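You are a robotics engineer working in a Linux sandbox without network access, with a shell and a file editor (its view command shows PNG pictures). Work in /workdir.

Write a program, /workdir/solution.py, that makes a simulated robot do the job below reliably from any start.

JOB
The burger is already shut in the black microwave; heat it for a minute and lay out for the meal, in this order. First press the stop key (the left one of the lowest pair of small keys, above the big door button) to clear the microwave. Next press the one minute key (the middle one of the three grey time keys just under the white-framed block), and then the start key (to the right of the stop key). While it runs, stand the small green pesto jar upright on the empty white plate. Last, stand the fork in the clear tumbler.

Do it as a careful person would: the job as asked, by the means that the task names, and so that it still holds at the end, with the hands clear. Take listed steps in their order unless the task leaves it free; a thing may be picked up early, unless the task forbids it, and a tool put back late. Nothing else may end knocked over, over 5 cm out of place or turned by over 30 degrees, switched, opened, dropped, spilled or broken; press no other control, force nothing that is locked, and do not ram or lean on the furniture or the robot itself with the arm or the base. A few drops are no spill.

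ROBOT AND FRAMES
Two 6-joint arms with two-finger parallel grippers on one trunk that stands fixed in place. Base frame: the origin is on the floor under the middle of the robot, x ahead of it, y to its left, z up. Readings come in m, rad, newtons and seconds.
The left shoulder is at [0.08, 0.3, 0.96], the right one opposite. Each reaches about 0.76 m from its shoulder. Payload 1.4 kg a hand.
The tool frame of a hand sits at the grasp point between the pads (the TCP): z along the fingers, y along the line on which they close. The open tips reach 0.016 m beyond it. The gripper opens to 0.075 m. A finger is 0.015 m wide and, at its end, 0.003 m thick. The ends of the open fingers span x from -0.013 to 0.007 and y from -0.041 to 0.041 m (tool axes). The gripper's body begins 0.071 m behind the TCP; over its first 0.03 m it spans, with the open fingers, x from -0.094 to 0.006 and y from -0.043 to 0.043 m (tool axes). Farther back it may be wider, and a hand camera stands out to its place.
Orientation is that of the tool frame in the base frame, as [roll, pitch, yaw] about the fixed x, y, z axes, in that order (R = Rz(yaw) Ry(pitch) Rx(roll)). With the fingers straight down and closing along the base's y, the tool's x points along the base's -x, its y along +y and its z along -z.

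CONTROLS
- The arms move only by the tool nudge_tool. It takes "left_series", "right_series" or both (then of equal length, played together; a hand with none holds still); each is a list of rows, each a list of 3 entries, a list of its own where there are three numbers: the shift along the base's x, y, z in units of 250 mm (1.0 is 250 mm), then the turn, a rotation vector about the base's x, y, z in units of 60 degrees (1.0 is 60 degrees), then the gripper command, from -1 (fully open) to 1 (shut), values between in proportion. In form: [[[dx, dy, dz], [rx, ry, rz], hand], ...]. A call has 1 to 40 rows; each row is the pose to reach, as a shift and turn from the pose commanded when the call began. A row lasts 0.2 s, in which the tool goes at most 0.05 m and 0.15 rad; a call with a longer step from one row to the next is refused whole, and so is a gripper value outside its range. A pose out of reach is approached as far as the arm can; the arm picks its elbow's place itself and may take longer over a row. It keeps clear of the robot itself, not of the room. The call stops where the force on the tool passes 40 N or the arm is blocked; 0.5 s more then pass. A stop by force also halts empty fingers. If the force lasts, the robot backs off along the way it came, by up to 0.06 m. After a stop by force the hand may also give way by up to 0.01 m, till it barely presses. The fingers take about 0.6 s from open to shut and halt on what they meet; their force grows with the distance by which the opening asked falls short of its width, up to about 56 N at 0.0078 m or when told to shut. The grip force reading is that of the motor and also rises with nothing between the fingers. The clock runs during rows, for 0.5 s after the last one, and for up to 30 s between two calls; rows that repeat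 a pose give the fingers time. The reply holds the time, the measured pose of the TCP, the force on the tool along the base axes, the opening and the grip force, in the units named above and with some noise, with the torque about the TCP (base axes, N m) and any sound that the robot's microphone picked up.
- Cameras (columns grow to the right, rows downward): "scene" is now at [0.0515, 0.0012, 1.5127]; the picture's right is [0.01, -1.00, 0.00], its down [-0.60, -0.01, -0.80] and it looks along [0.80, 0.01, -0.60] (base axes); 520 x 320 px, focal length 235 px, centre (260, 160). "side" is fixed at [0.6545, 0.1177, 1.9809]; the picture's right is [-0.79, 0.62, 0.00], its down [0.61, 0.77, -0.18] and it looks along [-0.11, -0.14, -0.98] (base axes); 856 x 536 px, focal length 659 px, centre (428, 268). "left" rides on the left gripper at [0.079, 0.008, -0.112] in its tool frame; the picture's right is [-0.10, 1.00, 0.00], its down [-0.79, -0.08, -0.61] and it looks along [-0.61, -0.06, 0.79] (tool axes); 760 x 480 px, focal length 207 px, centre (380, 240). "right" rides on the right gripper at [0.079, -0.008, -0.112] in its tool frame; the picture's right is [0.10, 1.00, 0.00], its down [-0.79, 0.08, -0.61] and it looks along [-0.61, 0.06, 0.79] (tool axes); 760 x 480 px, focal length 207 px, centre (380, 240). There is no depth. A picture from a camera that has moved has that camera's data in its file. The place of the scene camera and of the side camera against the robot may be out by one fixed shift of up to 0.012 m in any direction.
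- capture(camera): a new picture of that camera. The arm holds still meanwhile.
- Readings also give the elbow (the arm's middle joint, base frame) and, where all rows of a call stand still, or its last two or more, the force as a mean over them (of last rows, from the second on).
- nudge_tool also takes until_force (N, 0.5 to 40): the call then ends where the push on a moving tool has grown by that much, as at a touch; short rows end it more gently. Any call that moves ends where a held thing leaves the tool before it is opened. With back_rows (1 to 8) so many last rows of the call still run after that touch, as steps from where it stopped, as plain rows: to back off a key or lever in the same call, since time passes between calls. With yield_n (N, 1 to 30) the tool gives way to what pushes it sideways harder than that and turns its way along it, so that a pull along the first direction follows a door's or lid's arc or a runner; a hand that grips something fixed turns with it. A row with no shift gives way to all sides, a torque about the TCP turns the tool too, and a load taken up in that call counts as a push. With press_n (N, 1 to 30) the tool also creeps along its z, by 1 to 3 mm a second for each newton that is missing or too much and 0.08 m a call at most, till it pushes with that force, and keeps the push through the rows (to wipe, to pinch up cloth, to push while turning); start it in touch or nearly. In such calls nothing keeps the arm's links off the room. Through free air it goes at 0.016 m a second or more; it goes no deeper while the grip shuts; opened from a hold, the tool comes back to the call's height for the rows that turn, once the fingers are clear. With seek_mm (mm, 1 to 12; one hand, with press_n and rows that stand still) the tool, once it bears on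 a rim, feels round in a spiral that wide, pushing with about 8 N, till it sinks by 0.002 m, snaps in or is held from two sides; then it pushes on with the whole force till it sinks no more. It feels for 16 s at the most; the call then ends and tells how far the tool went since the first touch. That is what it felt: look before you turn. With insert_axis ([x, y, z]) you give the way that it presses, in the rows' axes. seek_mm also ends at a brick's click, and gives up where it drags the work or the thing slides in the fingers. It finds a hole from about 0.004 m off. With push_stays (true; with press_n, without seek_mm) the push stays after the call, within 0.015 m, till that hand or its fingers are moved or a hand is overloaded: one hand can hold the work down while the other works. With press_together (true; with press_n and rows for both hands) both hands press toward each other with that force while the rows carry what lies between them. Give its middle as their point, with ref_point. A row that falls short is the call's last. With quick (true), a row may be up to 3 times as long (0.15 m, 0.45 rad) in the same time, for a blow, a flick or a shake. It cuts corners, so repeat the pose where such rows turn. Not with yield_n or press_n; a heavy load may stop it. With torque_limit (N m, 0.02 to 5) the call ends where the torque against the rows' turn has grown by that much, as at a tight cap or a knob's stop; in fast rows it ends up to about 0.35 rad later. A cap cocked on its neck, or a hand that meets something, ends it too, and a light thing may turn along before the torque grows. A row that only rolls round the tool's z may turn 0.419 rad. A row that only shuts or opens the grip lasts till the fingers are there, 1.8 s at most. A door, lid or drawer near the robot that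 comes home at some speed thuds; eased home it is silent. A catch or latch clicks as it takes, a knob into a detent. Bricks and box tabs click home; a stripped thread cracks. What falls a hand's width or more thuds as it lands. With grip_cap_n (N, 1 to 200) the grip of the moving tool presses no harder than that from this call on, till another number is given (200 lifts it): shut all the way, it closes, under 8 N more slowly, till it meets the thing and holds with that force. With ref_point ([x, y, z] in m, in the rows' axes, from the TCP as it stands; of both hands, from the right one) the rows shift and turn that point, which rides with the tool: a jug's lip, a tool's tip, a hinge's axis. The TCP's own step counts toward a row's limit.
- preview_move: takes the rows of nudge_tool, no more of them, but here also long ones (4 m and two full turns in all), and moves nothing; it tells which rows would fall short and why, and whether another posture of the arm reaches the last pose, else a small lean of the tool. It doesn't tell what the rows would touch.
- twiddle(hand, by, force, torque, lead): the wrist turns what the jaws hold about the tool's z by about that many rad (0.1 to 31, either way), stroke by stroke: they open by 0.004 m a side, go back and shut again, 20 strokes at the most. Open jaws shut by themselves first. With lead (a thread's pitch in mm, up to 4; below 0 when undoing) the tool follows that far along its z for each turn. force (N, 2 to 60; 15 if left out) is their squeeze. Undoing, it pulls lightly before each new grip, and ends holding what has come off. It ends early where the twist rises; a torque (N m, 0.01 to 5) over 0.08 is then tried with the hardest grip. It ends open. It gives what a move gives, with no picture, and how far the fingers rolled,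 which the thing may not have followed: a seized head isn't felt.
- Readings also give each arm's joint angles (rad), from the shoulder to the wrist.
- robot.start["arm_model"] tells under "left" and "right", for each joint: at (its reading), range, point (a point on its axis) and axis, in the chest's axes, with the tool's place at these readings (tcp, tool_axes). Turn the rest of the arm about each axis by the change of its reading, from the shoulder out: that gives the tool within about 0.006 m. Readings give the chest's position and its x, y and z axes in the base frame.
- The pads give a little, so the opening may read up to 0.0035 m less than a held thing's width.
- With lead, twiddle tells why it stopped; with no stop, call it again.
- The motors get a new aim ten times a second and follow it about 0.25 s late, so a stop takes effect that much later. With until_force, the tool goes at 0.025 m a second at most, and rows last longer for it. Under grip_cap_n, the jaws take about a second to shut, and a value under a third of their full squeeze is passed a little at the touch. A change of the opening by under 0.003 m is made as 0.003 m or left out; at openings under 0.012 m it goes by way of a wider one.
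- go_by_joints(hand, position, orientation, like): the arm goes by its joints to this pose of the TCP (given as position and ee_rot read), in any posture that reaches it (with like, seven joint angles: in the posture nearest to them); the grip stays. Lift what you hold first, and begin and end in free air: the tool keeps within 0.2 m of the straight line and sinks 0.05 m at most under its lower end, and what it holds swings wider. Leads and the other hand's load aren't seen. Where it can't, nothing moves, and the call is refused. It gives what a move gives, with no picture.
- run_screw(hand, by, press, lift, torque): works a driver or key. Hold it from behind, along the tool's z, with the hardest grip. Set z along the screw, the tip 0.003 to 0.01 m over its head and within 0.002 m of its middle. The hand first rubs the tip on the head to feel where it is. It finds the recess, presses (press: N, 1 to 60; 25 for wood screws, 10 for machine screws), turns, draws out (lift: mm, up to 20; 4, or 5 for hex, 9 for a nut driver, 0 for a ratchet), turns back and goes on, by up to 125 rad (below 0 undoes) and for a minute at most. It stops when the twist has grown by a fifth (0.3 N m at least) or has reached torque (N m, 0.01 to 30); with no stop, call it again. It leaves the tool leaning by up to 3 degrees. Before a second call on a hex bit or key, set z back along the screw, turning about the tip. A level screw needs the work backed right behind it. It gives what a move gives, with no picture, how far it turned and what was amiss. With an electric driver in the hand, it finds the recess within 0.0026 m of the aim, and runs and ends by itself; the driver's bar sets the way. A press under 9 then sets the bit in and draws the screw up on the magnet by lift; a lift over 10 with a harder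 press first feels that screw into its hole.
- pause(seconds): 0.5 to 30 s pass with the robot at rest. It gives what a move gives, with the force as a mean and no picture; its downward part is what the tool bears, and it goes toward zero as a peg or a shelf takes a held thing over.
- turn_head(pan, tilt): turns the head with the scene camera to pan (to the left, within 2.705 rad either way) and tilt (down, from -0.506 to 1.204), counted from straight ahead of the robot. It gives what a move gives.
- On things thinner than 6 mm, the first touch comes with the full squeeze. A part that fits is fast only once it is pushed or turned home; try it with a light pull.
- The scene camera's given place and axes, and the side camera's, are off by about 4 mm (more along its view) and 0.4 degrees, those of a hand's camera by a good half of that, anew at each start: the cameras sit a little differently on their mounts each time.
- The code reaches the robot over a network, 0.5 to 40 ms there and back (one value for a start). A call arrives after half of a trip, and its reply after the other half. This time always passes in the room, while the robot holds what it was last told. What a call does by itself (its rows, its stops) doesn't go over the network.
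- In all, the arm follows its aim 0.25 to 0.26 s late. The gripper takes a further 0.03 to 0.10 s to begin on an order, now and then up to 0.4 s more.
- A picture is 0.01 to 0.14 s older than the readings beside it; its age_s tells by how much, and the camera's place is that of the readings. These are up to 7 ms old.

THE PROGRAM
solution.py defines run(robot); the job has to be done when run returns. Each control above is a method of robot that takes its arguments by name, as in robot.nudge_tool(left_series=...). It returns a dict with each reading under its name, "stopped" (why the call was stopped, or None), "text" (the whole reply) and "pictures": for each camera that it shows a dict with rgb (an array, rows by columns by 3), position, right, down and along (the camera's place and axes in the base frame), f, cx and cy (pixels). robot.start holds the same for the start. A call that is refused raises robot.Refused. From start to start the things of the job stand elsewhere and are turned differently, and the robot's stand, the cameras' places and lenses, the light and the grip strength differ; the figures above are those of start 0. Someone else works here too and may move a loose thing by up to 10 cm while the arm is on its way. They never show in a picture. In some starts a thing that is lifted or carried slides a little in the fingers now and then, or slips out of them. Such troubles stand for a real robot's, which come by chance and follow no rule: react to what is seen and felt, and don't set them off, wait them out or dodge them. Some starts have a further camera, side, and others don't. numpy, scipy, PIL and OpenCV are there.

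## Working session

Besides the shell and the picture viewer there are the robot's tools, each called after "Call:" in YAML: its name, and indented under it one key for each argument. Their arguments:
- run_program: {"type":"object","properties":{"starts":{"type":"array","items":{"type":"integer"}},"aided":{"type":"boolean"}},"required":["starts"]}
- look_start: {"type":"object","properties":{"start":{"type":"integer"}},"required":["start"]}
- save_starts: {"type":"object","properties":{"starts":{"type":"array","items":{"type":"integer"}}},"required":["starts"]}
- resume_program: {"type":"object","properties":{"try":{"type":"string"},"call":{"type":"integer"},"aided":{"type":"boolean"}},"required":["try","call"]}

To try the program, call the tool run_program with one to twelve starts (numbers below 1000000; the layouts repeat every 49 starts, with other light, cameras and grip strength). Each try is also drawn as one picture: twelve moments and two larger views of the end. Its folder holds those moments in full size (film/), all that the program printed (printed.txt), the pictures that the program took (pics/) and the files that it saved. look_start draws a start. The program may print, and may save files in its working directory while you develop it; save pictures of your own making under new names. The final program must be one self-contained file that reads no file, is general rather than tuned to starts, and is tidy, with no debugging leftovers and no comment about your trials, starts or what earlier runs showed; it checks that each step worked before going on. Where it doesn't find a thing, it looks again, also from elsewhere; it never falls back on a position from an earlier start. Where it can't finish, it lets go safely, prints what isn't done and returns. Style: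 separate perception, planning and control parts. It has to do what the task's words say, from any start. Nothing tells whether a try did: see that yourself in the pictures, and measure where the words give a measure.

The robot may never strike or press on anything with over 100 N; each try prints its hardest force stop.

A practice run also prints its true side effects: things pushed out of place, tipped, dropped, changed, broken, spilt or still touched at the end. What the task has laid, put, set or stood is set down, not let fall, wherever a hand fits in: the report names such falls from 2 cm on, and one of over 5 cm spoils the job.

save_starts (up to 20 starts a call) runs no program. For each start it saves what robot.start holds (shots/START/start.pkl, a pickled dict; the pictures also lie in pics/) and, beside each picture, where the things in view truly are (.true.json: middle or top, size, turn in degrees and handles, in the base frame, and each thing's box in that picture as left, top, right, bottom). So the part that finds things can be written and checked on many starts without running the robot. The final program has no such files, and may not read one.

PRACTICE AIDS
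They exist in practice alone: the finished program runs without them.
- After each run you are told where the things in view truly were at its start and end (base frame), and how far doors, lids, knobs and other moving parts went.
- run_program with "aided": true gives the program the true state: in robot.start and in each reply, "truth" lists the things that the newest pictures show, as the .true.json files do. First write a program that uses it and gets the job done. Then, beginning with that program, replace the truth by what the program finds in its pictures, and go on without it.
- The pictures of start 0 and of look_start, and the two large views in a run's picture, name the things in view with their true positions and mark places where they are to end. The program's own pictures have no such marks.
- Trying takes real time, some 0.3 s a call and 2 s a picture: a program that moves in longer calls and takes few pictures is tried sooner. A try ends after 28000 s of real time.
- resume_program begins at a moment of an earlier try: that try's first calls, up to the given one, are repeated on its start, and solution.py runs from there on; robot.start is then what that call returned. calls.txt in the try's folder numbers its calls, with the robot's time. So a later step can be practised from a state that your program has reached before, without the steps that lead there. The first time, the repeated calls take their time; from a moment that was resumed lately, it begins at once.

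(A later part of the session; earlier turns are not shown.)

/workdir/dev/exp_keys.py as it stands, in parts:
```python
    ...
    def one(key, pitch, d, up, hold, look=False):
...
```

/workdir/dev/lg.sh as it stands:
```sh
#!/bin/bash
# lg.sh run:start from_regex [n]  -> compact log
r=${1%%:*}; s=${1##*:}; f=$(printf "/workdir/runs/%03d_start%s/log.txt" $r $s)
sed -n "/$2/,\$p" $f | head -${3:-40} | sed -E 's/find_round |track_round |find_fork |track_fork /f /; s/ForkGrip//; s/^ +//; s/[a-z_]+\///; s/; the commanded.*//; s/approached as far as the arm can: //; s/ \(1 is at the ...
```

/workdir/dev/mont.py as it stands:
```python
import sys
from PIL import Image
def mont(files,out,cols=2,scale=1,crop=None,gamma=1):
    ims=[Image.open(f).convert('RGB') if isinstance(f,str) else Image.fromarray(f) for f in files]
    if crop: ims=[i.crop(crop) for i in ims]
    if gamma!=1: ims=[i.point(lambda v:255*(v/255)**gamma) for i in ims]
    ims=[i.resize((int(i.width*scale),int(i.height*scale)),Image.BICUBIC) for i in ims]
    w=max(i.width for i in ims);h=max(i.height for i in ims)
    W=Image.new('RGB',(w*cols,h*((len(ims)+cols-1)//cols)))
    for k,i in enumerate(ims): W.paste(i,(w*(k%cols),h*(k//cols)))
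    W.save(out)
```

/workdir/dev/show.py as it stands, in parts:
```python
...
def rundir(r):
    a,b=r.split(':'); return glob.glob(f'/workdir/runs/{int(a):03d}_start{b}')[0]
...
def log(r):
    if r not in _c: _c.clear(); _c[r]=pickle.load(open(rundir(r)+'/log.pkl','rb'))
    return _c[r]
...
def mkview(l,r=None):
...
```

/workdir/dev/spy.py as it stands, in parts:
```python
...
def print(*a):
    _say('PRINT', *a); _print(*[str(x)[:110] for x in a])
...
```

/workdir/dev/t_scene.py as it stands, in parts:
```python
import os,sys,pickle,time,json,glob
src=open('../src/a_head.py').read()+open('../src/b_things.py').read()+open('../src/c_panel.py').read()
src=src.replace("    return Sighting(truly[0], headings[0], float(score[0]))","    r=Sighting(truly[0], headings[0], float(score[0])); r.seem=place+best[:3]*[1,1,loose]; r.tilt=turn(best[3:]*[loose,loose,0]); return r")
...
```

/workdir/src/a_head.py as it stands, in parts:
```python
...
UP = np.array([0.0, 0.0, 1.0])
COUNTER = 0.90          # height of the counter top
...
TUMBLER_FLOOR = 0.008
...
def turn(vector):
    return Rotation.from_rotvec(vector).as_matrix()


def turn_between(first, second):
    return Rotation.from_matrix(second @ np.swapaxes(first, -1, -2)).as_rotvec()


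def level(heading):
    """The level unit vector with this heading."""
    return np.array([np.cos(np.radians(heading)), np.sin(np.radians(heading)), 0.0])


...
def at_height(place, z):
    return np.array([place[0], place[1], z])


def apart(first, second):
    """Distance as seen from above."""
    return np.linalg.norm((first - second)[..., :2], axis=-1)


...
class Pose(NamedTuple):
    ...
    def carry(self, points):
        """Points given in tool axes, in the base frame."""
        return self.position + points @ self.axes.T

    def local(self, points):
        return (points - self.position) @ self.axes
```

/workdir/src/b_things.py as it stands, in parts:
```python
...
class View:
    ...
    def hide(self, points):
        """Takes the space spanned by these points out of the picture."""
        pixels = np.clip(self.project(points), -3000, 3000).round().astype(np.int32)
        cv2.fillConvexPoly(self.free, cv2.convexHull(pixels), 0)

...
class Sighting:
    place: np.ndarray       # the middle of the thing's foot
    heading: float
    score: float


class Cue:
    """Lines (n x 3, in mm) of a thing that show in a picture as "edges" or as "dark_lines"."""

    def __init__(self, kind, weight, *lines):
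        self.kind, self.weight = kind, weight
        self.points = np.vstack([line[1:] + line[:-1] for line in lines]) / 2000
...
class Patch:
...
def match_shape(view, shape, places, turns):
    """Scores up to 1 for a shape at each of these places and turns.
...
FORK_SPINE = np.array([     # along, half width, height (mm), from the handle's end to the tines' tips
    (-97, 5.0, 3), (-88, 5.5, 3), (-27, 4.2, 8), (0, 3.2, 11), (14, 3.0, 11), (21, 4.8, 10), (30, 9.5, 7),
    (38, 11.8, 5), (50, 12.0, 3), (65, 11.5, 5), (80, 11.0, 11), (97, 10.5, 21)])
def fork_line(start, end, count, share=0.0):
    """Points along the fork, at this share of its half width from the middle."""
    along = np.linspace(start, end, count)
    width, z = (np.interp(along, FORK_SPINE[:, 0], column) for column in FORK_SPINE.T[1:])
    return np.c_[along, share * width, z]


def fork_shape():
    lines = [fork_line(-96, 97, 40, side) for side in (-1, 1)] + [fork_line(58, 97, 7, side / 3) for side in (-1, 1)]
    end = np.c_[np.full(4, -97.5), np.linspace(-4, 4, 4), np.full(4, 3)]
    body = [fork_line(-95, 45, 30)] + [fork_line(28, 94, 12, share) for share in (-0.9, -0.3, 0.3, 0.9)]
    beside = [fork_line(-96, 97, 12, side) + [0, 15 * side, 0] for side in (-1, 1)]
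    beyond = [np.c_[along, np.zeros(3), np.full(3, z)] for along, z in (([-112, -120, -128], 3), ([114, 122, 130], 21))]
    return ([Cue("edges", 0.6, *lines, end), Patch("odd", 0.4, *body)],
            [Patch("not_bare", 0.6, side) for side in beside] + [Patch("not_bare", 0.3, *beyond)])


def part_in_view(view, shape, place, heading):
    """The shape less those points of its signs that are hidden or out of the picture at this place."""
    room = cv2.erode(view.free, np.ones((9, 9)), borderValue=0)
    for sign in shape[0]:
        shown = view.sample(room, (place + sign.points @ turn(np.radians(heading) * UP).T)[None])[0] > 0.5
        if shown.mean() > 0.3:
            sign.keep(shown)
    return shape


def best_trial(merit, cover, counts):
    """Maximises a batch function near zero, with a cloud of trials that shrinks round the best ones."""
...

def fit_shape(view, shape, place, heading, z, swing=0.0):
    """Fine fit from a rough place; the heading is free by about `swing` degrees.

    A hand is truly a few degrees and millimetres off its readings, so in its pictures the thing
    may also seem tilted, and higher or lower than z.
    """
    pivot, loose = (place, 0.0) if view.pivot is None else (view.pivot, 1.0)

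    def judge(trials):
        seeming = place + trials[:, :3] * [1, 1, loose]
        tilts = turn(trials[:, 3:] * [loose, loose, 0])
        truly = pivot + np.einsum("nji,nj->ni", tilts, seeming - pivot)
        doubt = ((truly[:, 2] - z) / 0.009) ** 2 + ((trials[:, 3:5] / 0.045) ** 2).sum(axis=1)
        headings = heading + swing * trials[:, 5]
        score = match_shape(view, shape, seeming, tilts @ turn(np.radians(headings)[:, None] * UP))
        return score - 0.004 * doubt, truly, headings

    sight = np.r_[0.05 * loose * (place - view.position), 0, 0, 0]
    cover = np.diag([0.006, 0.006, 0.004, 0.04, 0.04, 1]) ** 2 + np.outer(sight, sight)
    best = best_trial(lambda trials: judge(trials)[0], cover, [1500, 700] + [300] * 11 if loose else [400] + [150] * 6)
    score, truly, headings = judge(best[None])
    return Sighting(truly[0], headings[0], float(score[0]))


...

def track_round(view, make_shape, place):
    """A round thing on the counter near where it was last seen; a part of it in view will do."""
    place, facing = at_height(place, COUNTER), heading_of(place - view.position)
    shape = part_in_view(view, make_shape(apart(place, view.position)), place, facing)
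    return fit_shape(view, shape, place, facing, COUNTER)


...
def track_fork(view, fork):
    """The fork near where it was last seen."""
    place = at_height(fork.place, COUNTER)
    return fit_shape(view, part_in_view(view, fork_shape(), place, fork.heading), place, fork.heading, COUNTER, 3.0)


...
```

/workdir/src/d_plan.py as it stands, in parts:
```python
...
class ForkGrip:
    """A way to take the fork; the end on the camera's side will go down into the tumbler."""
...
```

View /workdir/m1.png

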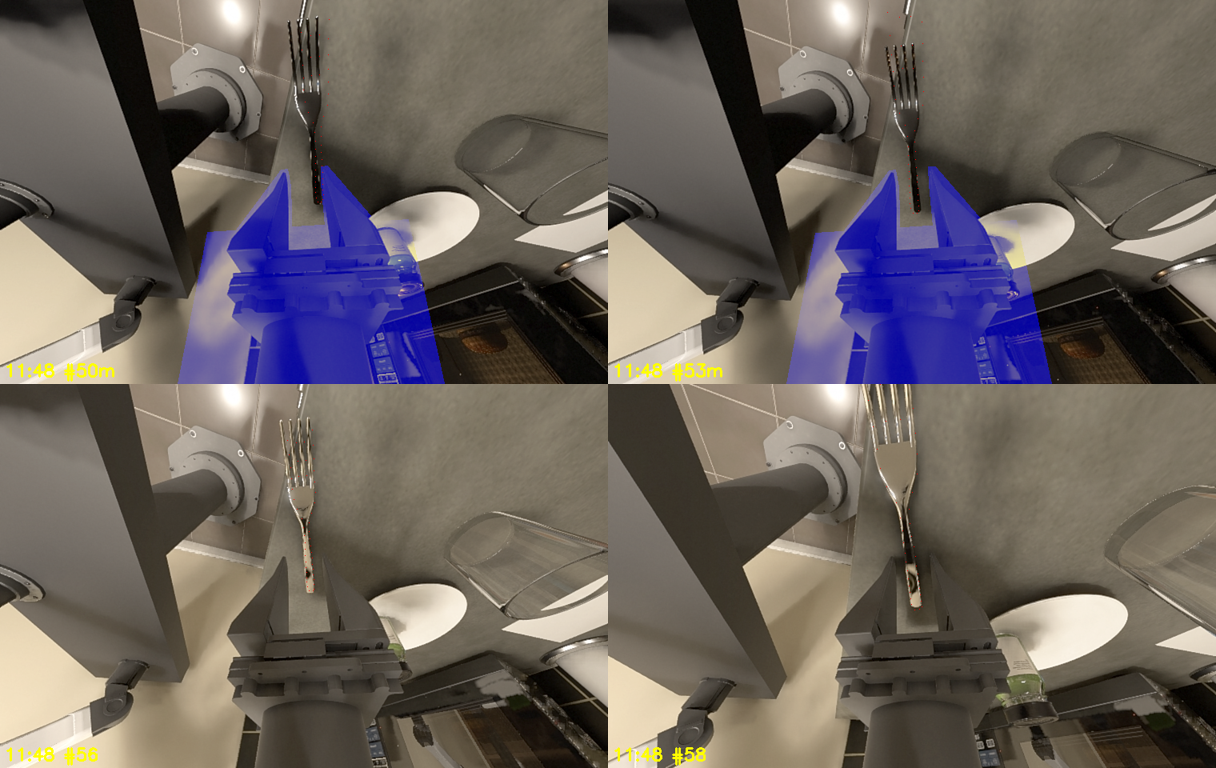

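```bash
cd /workdir; cp -r src src_ctx3; python - <<'E'
s=open('src/b_things.py').read()
s=s.replace('''def fit_shape(view, shape, place, heading, z, swing=0.0):
    """Fine fit from a rough place; the heading is free by about `swing` degrees.
''','''def fit_shape(view, shape, place, heading, z, swing=0.0, leash=np.inf):
    """Fine fit from a place that is good to about `leash`; the heading is free by about `swing` degrees.
''')
s=s.replace('''        headings = heading + swing * trials[:, 5]
''','''        doubt += (apart(truly, place) / leash) ** 2
        headings = heading + swing * trials[:, 5]
''')
s=s.replace('''    score, truly, headings = judge(best[None])
''','''    score, truly, headings = judge(best[None])
''')
s=s.replace('''def track_round(view, make_shape, place):''','''def track_round(view, make_shape, place, leash=np.inf):''')
s=s.replace('''    return fit_shape(view, shape, place, facing, COUNTER)
''','''    return fit_shape(view, shape, place, facing, COUNTER, leash=leash)
''')
s=s.replace('''    """The fork near where it was last seen."""
    place = at_height(fork.place, COUNTER)
    return fit_shape(view, part_in_view(view, fork_shape(), place, fork.heading), place, fork.heading, COUNTER, 3.0)
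''','''    """The fork near where it was last seen, whatever lies round it."""
    place = at_height(fork.place, COUNTER)
    shape = part_in_view(view, (fork_shape()[0], []), place, fork.heading)
    return fit_shape(view, shape, place, fork.heading, COUNTER, 3.0, 0.008)
''')
open('src/b_things.py','w').write(s)
E
cat > dev/t_ftr.py <<'E'
from show import *
import re,os
runs=sys.argv[1:]
rng=np.random.default_rng(0)
for r in runs:
    L=log(r); txt=open(rundir(r)+'/log.txt').read()
    idx=[int(x) for x in re.findall(r'#(\d+) track_fork',txt)][:9]
    for i in idx:
        t=L[i]['truth']['fork']; v=mkview(L[i],r); p=at_height(t['centre'],.9); o=f'{r} {i} z{1000*v.pivot[2]:.0f}'
        for d in ([.008,.006,0],[-.008,-.006,0]):
            s=track_fork(v,Sighting(p+d,t['yaw'],1)); o+=' | %s %.0f %.2f'%(' '.join('%d'%x for x in (1000*(s.place-p)).round()),s.heading-t['yaw'],s.score)
        o+=' flip %.2f'%track_fork(v,Sighting(p,t['yaw']+180,1)).score
        o+=' off '+' '.join('%.2f'%track_fork(v,Sighting(p+.06*level(t['yaw']+a),t['yaw'],1)).score for a in (90,-90,0))
        print(o)
E
cd dev; export OMP_NUM_THREADS=1; (python t_ftr.py 11:1 11:2 11:15 > /tmp/a.txt &  python t_ftr.py 11:48 11:18 11:33 10:4 > /tmp/b.txt; wait); cat /tmp/a.txt /tmp/b.txt
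```

```text
11:1 53 z1011 | 5 0 -7 -3 0.86 | 4 -2 -4 -3 0.85 flip 0.60 off 0.19 0.38 0.73
11:1 55 z1009 | 2 1 -2 -4 0.88 | 1 0 0 -4 0.88 flip 0.63 off 0.16 0.31 0.73
11:1 57 z1010 | 1 1 -3 -4 0.88 | 0 0 0 -4 0.88 flip 0.63 off 0.17 0.20 0.77
11:1 61 z1007 | 5 1 -2 -4 0.84 | -2 -3 3 -4 0.84 flip 0.62 off 0.18 0.20 0.73
11:1 63 z1006 | 2 2 -2 -4 0.87 | -1 -1 1 -4 0.87 flip 0.62 off 0.48 0.21 0.79
11:1 65 z1011 | 9 3 -7 -3 0.88 | 0 -2 1 -4 0.88 flip 0.60 off 0.56 0.18 0.77
11:1 69 z1010 | 2 3 -2 -3 0.86 | -2 0 2 -4 0.86 flip 0.60 off 0.19 0.19 0.77
11:1 71 z1008 | 2 4 -3 -4 0.88 | -3 -1 3 -4 0.88 flip 0.63 off 0.20 0.21 0.80
11:1 73 z1009 | 4 2 -7 -3 0.88 | -1 -1 1 -4 0.88 flip 0.65 off 0.40 0.21 0.73
11:2 102 z1021 | 12 -1 -3 1 0.86 | 11 -5 -2 2 0.85 flip 0.69 off 0.33 0.10 0.83
11:2 104 z1015 | 12 1 -3 2 0.88 | 10 -2 -2 2 0.85 flip 0.68 off 0.45 0.38 0.82
11:2 106 z1019 | 10 0 1 1 0.88 | 9 -4 1 1 0.86 flip 0.70 off 0.46 0.13 0.85
11:2 111 z1015 | 6 1 -1 1 0.87 | 5 -2 -1 1 0.86 flip 0.67 off 0.38 0.49 0.84
11:2 113 z1012 | 12 0 -3 2 0.87 | 5 -1 -1 2 0.85 flip 0.65 off 0.44 0.40 0.83
11:2 115 z1018 | 12 0 -3 1 0.89 | 2 -1 2 1 0.87 flip 0.67 off 0.34 0.11 0.84
11:2 119 z1038 | 10 3 -5 2 0.84 | 7 -2 -6 2 0.82 flip 0.62 off 0.29 0.13 0.75
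11:2 121 z994 | 11 -1 0 2 0.92 | 6 -2 4 2 0.90 flip 0.73 off 0.38 0.39 0.85
11:2 123 z1014 | 11 1 0 0 0.89 | 9 -2 2 0 0.87 flip 0.68 off 0.44 0.12 0.83
11:15 46 z1014 | 9 2 -4 -1 0.92 | -5 3 5 1 0.92 flip 0.69 off 0.25 0.32 0.75
11:15 47 z953 | 5 -1 -2 0 0.93 | -3 -2 1 1 0.93 flip 0.76 off 0.21 0.35 0.75
11:15 48 z934 | 11 -2 -7 1 0.90 | 3 -3 -3 1 0.91 flip 0.66 off 0.25 0.33 0.58
11:15 49 z923 | 10 -3 -8 2 0.90 | 3 -2 -2 2 0.92 flip 0.65 off 0.25 0.38 0.58
11:15 53 z1014 | 1 4 1 -0 0.93 | 1 2 2 0 0.92 flip 0.65 off 0.20 0.75 0.75
11:15 54 z953 | 1 -1 0 -0 0.93 | 0 -1 1 -1 0.93 flip 0.70 off 0.23 0.32 0.73
11:15 56 z1014 | 7 1 -6 0 0.81 | 1 -1 -3 0 0.81 flip 0.59 off 0.21 0.38 0.70
11:15 57 z953 | 9 -3 -12 -0 0.81 | 4 -4 -9 -0 0.80 flip 0.64 off 0.19 0.26 0.70
11:15 58 z934 | 11 -1 -9 -1 0.85 | -2 -3 -3 0 0.86 flip 0.64 off 0.20 0.31 0.53
11:48 49 z1033 | 2 6 -6 -1 0.92 | -4 2 -7 -1 0.91 flip 0.65 off 0.50 0.76 0.79
11:48 50 z972 | -1 9 -10 -1 0.94 | -1 4 -8 -1 0.91 flip 0.78 off 0.53 0.73 0.75
11:48 52 z1033 | 6 8 -11 -0 0.87 | -6 1 -7 -1 0.86 flip 0.78 off 0.74 0.26 0.77
11:48 53 z970 | 0 5 -10 -1 0.93 | 0 -1 -10 -1 0.91 flip 0.72 off 0.60 0.40 0.79
11:48 55 z1034 | 1 4 -1 -0 0.92 | -4 0 -1 -1 0.91 flip 0.75 off 0.88 0.78 0.81
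11:48 56 z971 | 0 4 -2 -0 0.92 | -2 3 -3 -0 0.91 flip 0.69 off 0.57 0.07 0.80
11:48 57 z934 | 0 2 0 -1 0.95 | 1 -1 -6 -0 0.93 flip 0.82 off 0.64 0.18 0.83
11:48 58 z916 | 1 3 -2 -1 0.92 | 2 0 -3 0 0.93 flip 0.85 off 0.59 0.17 0.64
11:48 62 z1035 | 6 0 -11 -1 0.91 | -1 -4 -8 -1 0.89 flip 0.77 off 0.91 0.75 0.80
11:18 45 z1026 | 5 2 -8 -1 0.92 | 0 -1 -9 -1 0.92 flip 0.79 off 0.25 0.32 0.82
11:18 46 z964 | 4 1 -12 -1 0.94 | 0 2 -6 -1 0.91 flip 0.78 off 0.28 0.37 0.76
11:18 47 z937 | -1 5 -3 -0 0.94 | 1 1 -8 -0 0.94 flip 0.78 off 0.13 0.37 0.77
11:18 48 z919 | 1 4 -5 -0 0.93 | 1 4 -6 -0 0.94 flip 0.77 off 0.13 0.71 0.59
11:33 42 z1034 | 7 5 -3 -2 0.82 | 3 0 -7 -2 0.77 flip 0.56 off 0.64 0.17 0.69
11:33 43 z969 | 3 5 5 -1 0.88 | 1 2 -3 -1 0.87 flip 0.77 off 0.40 0.28 0.59
11:33 45 z1032 | 6 4 4 -1 0.87 | 4 -2 -2 -1 0.82 flip 0.58 off 0.53 0.42 0.76
11:33 46 z973 | 4 5 -1 -1 0.86 | 2 -2 -3 -1 0.84 flip 0.66 off 0.35 0.22 0.71
11:33 47 z938 | 3 1 4 -1 0.82 | 2 -4 -2 -1 0.81 flip 0.69 off 0.36 0.28 0.76
11:33 48 z919 | 3 -1 1 -1 0.83 | 2 -4 -3 -2 0.81 flip 0.72 off 0.36 0.33 0.48
10:4 47 z1034 | 2 2 5 1 0.94 | -3 -8 2 1 0.94 flip 0.65 off 0.59 0.07 0.73
10:4 48 z975 | 0 -2 0 2 0.94 | -2 -3 0 1 0.95 flip 0.72 off 0.49 0.08 0.71
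10:4 49 z939 | -3 -1 3 2 0.92 | -3 -3 -1 2 0.92 flip 0.70 off 0.44 0.18 0.48
10:4 50 z914 | -4 3 -1 2 0.91 | -3 -1 -10 2 0.91 flip 0.64 off 0.46 0.26 0.43
```

```bash
cd /workdir; grep -h -B3 -A4 "out of reach," runs/011_start15/log.txt | sed -E 's/approached as far as the arm can: //' | cut -c1-250; dev/lg.sh 11:15 'plan_fork_grip' 22
```

```text
68.2 place_jar/lower R n1 d(0.0 0.0 -6.0) p(586.7 43.9 949.0) F(2 2 -1) w59
   TRUE green pesto jar (575 50 952) yaw -145.0 tilt 5 [0.906, 0.997]
69.0 place_jar/lower R n1 d(0.0 0.0 -6.0) p(588.8 45.2 948.1) F(3 2 0) w59
70.7 place_jar/set_fingers R n2 d(0.0 0.0 0.0) p(587.9 46.0 947.1) F(0 -0 0) w75 right hand out of reach, row 1 (row 1: the arm can't take that pose from this posture; short by 0.0 m and 0.07 rad)
PRINT Setback: a move was cut short: out of reach.
71.7 withdraw/set_fingers R n2 d(0.0 0.0 0.0) p(587.9 46.0 947.1) F(-0 -1 0) w75
72.8 withdraw/steer R n3 d(-38.7 -25.3 38.2) p(562.3 27.3 1004.2) F(7 4 4) w75
76.1 withdraw/park R n13 d(-249.2 -350.7 214.7) p(308.1 -330.0 1220.2) F(1 1 3) w75
#45 plan_fork_grip (tines_down=True, tilt=20, lean=15)
83 travel L n5 d(84 26 -125) p(514 325 1013) F(3 0 3) w32
#46 f left fork 0.92 (551 293 896) h187 err(8 1) -1
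84 steer L n4 d(21 -21 -57) p(536 303 952) F(-3 0 -1) w32
#47 f left fork 0.71 (553 292 891) h194 err(10 0) 6
86 steer L n3 d(37 1 -20) p(574 305 934) F(-14 -1 -4) w32
#48 f left fork 0.59 (554 293 890) h193 err(11 1) 5
87 steer L n1 d(3 -2 -9) p(575 304 924) F(-7 -0 -0) w32
88 lower L n1 d(0 0 -6) p(579 303 922) F(2 0 2) w32
#49 f left fork 0.58 (543 291 903) h191 err(0 -1) 3
89 set_fingers L n2 d(0 0 0) p(582 303 925) F(-0 0 1) w0
TRUE fork (543 276 911) y -172 tilt 0 [0.9, 0.922]
PRINT Setback: the fingers did not close on the thing.
90 set_fingers L n2 d(0 0 0) p(582 303 925) F(-0 0 1) w0
91 steer L n3 d(-24 9 53) p(555 311 965) F(3 0 -0) w0
95 park L n14 d(-394 267 180) p(161 580 1150) F(1 2 5) w0
#50 f scene tumbler 0.55 (597 216 900) err(7 6)
#51 f scene fork 0.77 (549 282 900) h189 err(6 6) 1
99 travel L n10 d(269 -294 -16) p(430 287 1134) F(-4 1 -4) w32
#52 f left fork 0.83 (547 276 896) h187 err(4 0) -1
#52 plan_fork_grip (tines_down=True, tilt=20, lean=15)
102 travel L n5 d(76 19 -125) p(504 305 1013) F(2 -0 3) w32
```

```bash
cd /workdir; for r in 48 33 18 15; do grep -E "left +tumbler" runs/011_start$r/log.txt | cut -c1-70; done; cd dev; python show.py 2 0.8 11:48 66 68 11:33 49 51
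```

```text
   #66 find_round left tumbler 0.52 (592 305 890) err(0 3)
   #68 find_round left tumbler 0.67 (592 304 892) err(-0 2)
   #49 find_round left tumbler 0.44 (555 183 892) err(2 1)
   #51 find_round left tumbler 0.56 (553 186 898) err(0 4)
   #49 find_round left tumbler 0.43 (588 109 890) err(-2 -1)
   #51 find_round left tumbler 0.68 (590 114 893) err(0 4)
   #60 find_round left tumbler 0.47 (589 208 898) err(-1 -2)
   #62 find_round left tumbler 0.57 (588 213 899) err(-2 3)
```

View /workdir/m1.png

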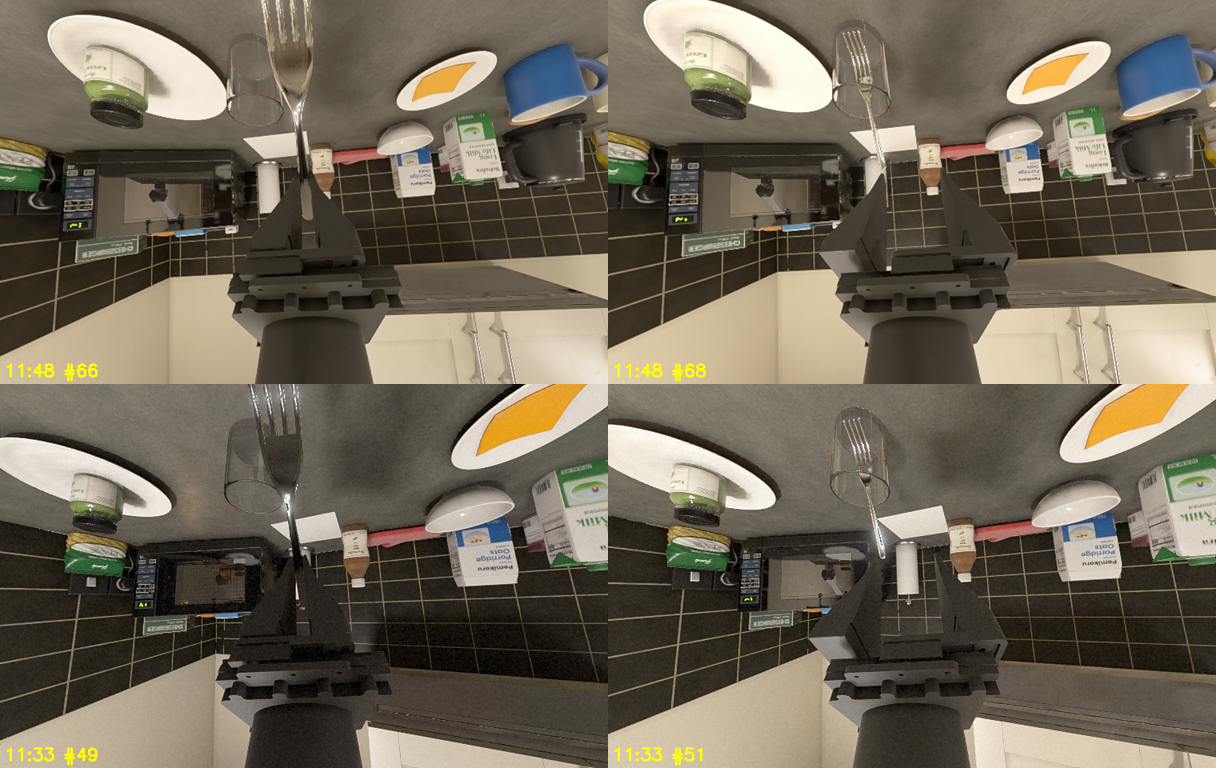

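```bash
cd /workdir; python - <<'E'
s=open('src/a_head.py').read()
s=s.replace('''    def local(self, points):
        return (points - self.position) @ self.axes
''','''    def local(self, points):
        return (points - self.position) @ self.axes

    def then(self, other):
        """The pose that is `other` as seen from this one."""
        return Pose(self.carry(other.position), self.axes @ other.axes)

    def seen_from(self, other):
        return Pose(other.local(self.position), other.axes.T @ self.axes)
''')
open('src/a_head.py','w').write(s)
s=open('src/b_things.py').read()
s=s.replace('''    score: float


class Cue''','''    score: float

    @property
    def pose(self):
        return Pose(self.place, turn(np.radians(self.heading) * UP))


class Cue''')
s=s.replace('''def part_in_view(view, shape, place, heading):
    """The shape less those points of its signs that are hidden or out of the picture at this place."""''','''def part_in_view(view, shape, pose):
    """The shape less those points of its signs that are hidden or out of the picture in this pose."""''')
s=s.replace('''(place + sign.points @ turn(np.radians(heading) * UP).T)[None]''','''pose.carry(sign.points)[None]''')
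s=s.replace('''make_shape(apart(place, view.position)), place, facing)
    return''','''make_shape(apart(place, view.position)), Pose(place, turn(np.radians(facing) * UP)))
    return''')
s=s.replace('''    place = at_height(fork.place, COUNTER)
    shape = part_in_view(view, (fork_shape()[0], []), place, fork.heading)
    return fit_shape(view, shape, place, fork.heading, COUNTER, 3.0, 0.008)
''','''    shape = part_in_view(view, (fork_shape()[0], []), fork.pose)
    return fit_shape(view, shape, fork.place, fork.heading, COUNTER, 3.0, 0.008)


def find_held_fork(view, hand, held):
    """The pose in tool axes of a fork that may have slid and turned between the pads, and its score."""
    shape = part_in_view(view, ([fork_outline(1.0)], []), hand.then(held))
    spread = np.array([0.012, 0.001, 0.003, 0.04, 0.12, 0.015])

    def judge(trials):
        turns = turn(trials[:, 3:])
        places, turns = trials[:, :3] + turns @ held.position, turns @ held.axes
        doubt = ((trials / spread) ** 2).sum(axis=1)
        return match_shape(view, shape, hand.carry(places), hand.axes @ turns) - 0.004 * doubt, places, turns

    best = best_trial(lambda trials: judge(trials)[0], np.diag(spread ** 2), [3000, 1000] + [300] * 10)
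    score, places, turns = judge(best[None])
    return Pose(places[0], turns[0]), float(score[0])


def find_standing_fork(view, tumbler, tines_down):
    """The score of the best match for the fork leaning in the tumbler."""
    shape, end = ([fork_outline(1.0)], []), FORK_SPINE[-1 if tines_down else 0] * [0.001, 0, 0.001]
    spread = np.array([0.005, 0.005, 0.005, 0.25, 0.09, 0.6])

    def merit(trials, toward):
        lean = np.radians((90 if tines_down else -90) + 30) + trials[:, 4]
        turns = Rotation.from_euler("ZYX", np.c_[toward + trials[:, 3], lean, trials[:, 5]]).as_matrix()
        foot = tumbler + TUMBLER_FLOOR * UP - 0.028 * np.c_[np.cos(toward + trials[:, 3]), np.sin(toward + trials[:, 3]), 0 * lean] + trials[:, :3]
        return match_shape(view, shape, foot - turns @ end, turns) - 0.004 * ((trials / spread) ** 2).sum(axis=1)

    out = []
    for toward in np.radians(np.arange(0, 360, 30)):
        best = best_trial(lambda trials: merit(trials, toward), np.diag(spread ** 2), [1000, 500] + [200] * 7)
        out.append((float(merit(best[None], toward)[0]), toward, best))
    return max(out, key=lambda x: x[0])
''')
s=s.replace('''def fork_shape():
    lines = [fork_line(-96, 97, 40, side) for side in (-1, 1)] + [fork_line(58, 97, 7, side / 3) for side in (-1, 1)]
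    end = np.c_[np.full(4, -97.5), np.linspace(-4, 4, 4), np.full(4, 3)]
''','''def fork_outline(weight):
    lines = [fork_line(-96, 97, 40, side) for side in (-1, 1)] + [fork_line(58, 97, 7, side / 3) for side in (-1, 1)]
    return Cue("edges", weight, *lines, np.c_[np.full(4, -97.5), np.linspace(-4, 4, 4), np.full(4, 3)])


def fork_shape():
''')
s=s.replace('''Cue("edges", 0.6, *lines, end), Patch''','''fork_outline(0.6), Patch''')
s=s.replace("np.radians((90 if tines_down else -90) + 30)","np.radians((90 if tines_down else -90) + 30)")
open('src/b_things.py','w').write(s)
E
cat > dev/t_held.py <<'E'
from show import *
import re,time
ims=[]
for r,i,j in (('11:48',66,68),('11:33',49,51),('11:18',49,51),('11:15',60,62)):
    L=log(r); l=L[i-1]; t=l['truth']['fork']; P=pose(l,'left')
    f=Sighting(at_height(t['centre'],.9),t['yaw'],1)
    g=ForkGrip(True,20 if r=='11:15' else 0,15 if r=='11:15' else 0)
    held=f.pose.seen_from(g.pose(f))
    v=mkview(L[i],r); H=pose(L[i],'left')
    for dx,a in ((0,0),(.015,0),(-.015,0),(0,.2),(0,-.2)):
        h0=Pose(np.array([dx,0,0]),turn([0,a,0])).then(held); t0=time.time()
        h,s=find_held_fork(v,H,h0)
        print(r,dx,a,'%.2f'%s,'tip',(1000*h.carry(np.array([.097,0,.021]))).round(),'nom',(1000*held.carry(np.array([.097,0,.021]))).round(),np.degrees(turn_between(held.axes,h.axes)).round(),'%.2fs'%(time.time()-t0))
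    tum=L[j]['seen'][0][1]; t0=time.time()
    print('  standing',find_standing_fork(mkview(L[j],r),tum,True),'%.2fs'%(time.time()-t0))
    v.hide(H.then(held).carry(np.vstack([fork_line(-97,97,14,s) for s in(-1.5,1.5)])/1000))
    print('  empty',find_standing_fork(v,L[i]['seen'][0][1],True)[0], 'wrong place',find_standing_fork(mkview(L[j],r),tum+[0,.1,0],True)[0],find_standing_fork(mkview(L[j],r),tum+[0,-.07,0],True)[0])
E
cd dev; export OMP_NUM_THREADS=1; python t_held.py
```

```text
11:48 0 0 0.86 tip [133.  -1.   0.] nom [130.   0.  -5.] [ 1. -2. -1.] 0.12s
11:48 0.015 0 0.88 tip [136.   1. -10.] nom [130.   0.  -5.] [2. 3. 0.] 0.02s
11:48 -0.015 0 0.71 tip [131.  -2.  15.] nom [130.   0.  -5.] [ 2. -9. -1.] 0.02s
11:48 0 0.2 0.85 tip [133.  -1.  -1.] nom [130.   0.  -5.] [ 0. -1. -1.] 0.03s
11:48 0 -0.2 0.83 tip [131.  -2.  16.] nom [130.   0.  -5.] [ 2. -9. -1.] 0.03s
  standing (0.722208451667329, np.float64(0.0), array([-1.62204394e-04, -4.76092242e-03,  1.15405130e-03,  6.66553682e-02,
        9.93054896e-02,  6.22249421e-01])) 0.42s
  empty 0.3948663082672029 wrong place 0.20551157833296096 0.49495193581086633
11:33 0 0 0.72 tip [135.  -1.   4.] nom [130.   0.  -5.] [-2. -4. -1.] 0.06s
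11:33 0.015 0 0.69 tip [134.   0. -12.] nom [130.   0.  -5.] [ 1.  6. -0.] 0.02s
11:33 -0.015 0 0.55 tip [129.  -1.   9.] nom [130.   0.  -5.] [-0. -6. -1.] 0.03s
11:33 0 0.2 0.74 tip [135.  -1.  -7.] nom [130.   0.  -5.] [ 1.  1. -1.] 0.02s
11:33 0 -0.2 0.71 tip [133.  -3.  25.] nom [130.   0.  -5.] [ -0. -13.  -2.] 0.02s
  standing (0.744118511796273, np.float64(5.759586531581287), array([ 0.00522252, -0.00088096, -0.00285079,  0.29771892,  0.12015665,
        0.63849302])) 0.33s
  empty 0.3149396435910549 wrong place 0.2308648225171827 0.21504363912738952
11:18 0 0 0.75 tip [128.  -5.  24.] nom [130.   0.  -5.] [  5. -11.  -3.] 0.06s
11:18 0.015 0 0.68 tip [132.  -4.  19.] nom [130.   0.  -5.] [ 4. -8. -2.] 0.02s
11:18 -0.015 0 0.72 tip [125.  -5.  19.] nom [130.   0.  -5.] [  4. -10.  -3.] 0.02s
11:18 0 0.2 0.72 tip [129.  -5.  14.] nom [130.   0.  -5.] [ 3. -6. -3.] 0.02s
11:18 0 -0.2 0.73 tip [126.  -5.  26.] nom [130.   0.  -5.] [  5. -12.  -3.] 0.02s
  standing (0.8110609639521237, np.float64(5.759586531581287), array([ 0.00318741, -0.00416156, -0.00142863, -0.01949925,  0.05494243,
        0.11796149])) 0.33s
  empty 0.5696518897451174 wrong place 0.10253217394827409 0.4069683600278423
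11:15 0 0 0.81 tip [126.   2. -21.] nom [118.  -4. -49.] [  2. -11.   2.] 0.06s
11:15 0.015 0 0.75 tip [120.  -1. -43.] nom [118.  -4. -49.] [-0.  2.  1.] 0.02s
11:15 -0.015 0 0.62 tip [122.   3. -15.] nom [118.  -4. -49.] [  5. -15.   2.] 0.02s
11:15 0 0.2 0.78 tip [120.   2. -28.] nom [118.  -4. -49.] [ 4. -7.  2.] 0.02s
11:15 0 -0.2 0.82 tip [126.   2. -19.] nom [118.  -4. -49.] [  2. -12.   2.] 0.02s
  standing (0.7234894979908577, np.float64(0.0), array([ 8.52149414e-03, -6.61802178e-03,  2.88617530e-04, -1.82752261e-01,
        9.39894872e-02,  4.96096911e-01])) 0.34s
  empty 0.32206194119313436 wrong place 0.15476193669351562 0.4146247790794261
```

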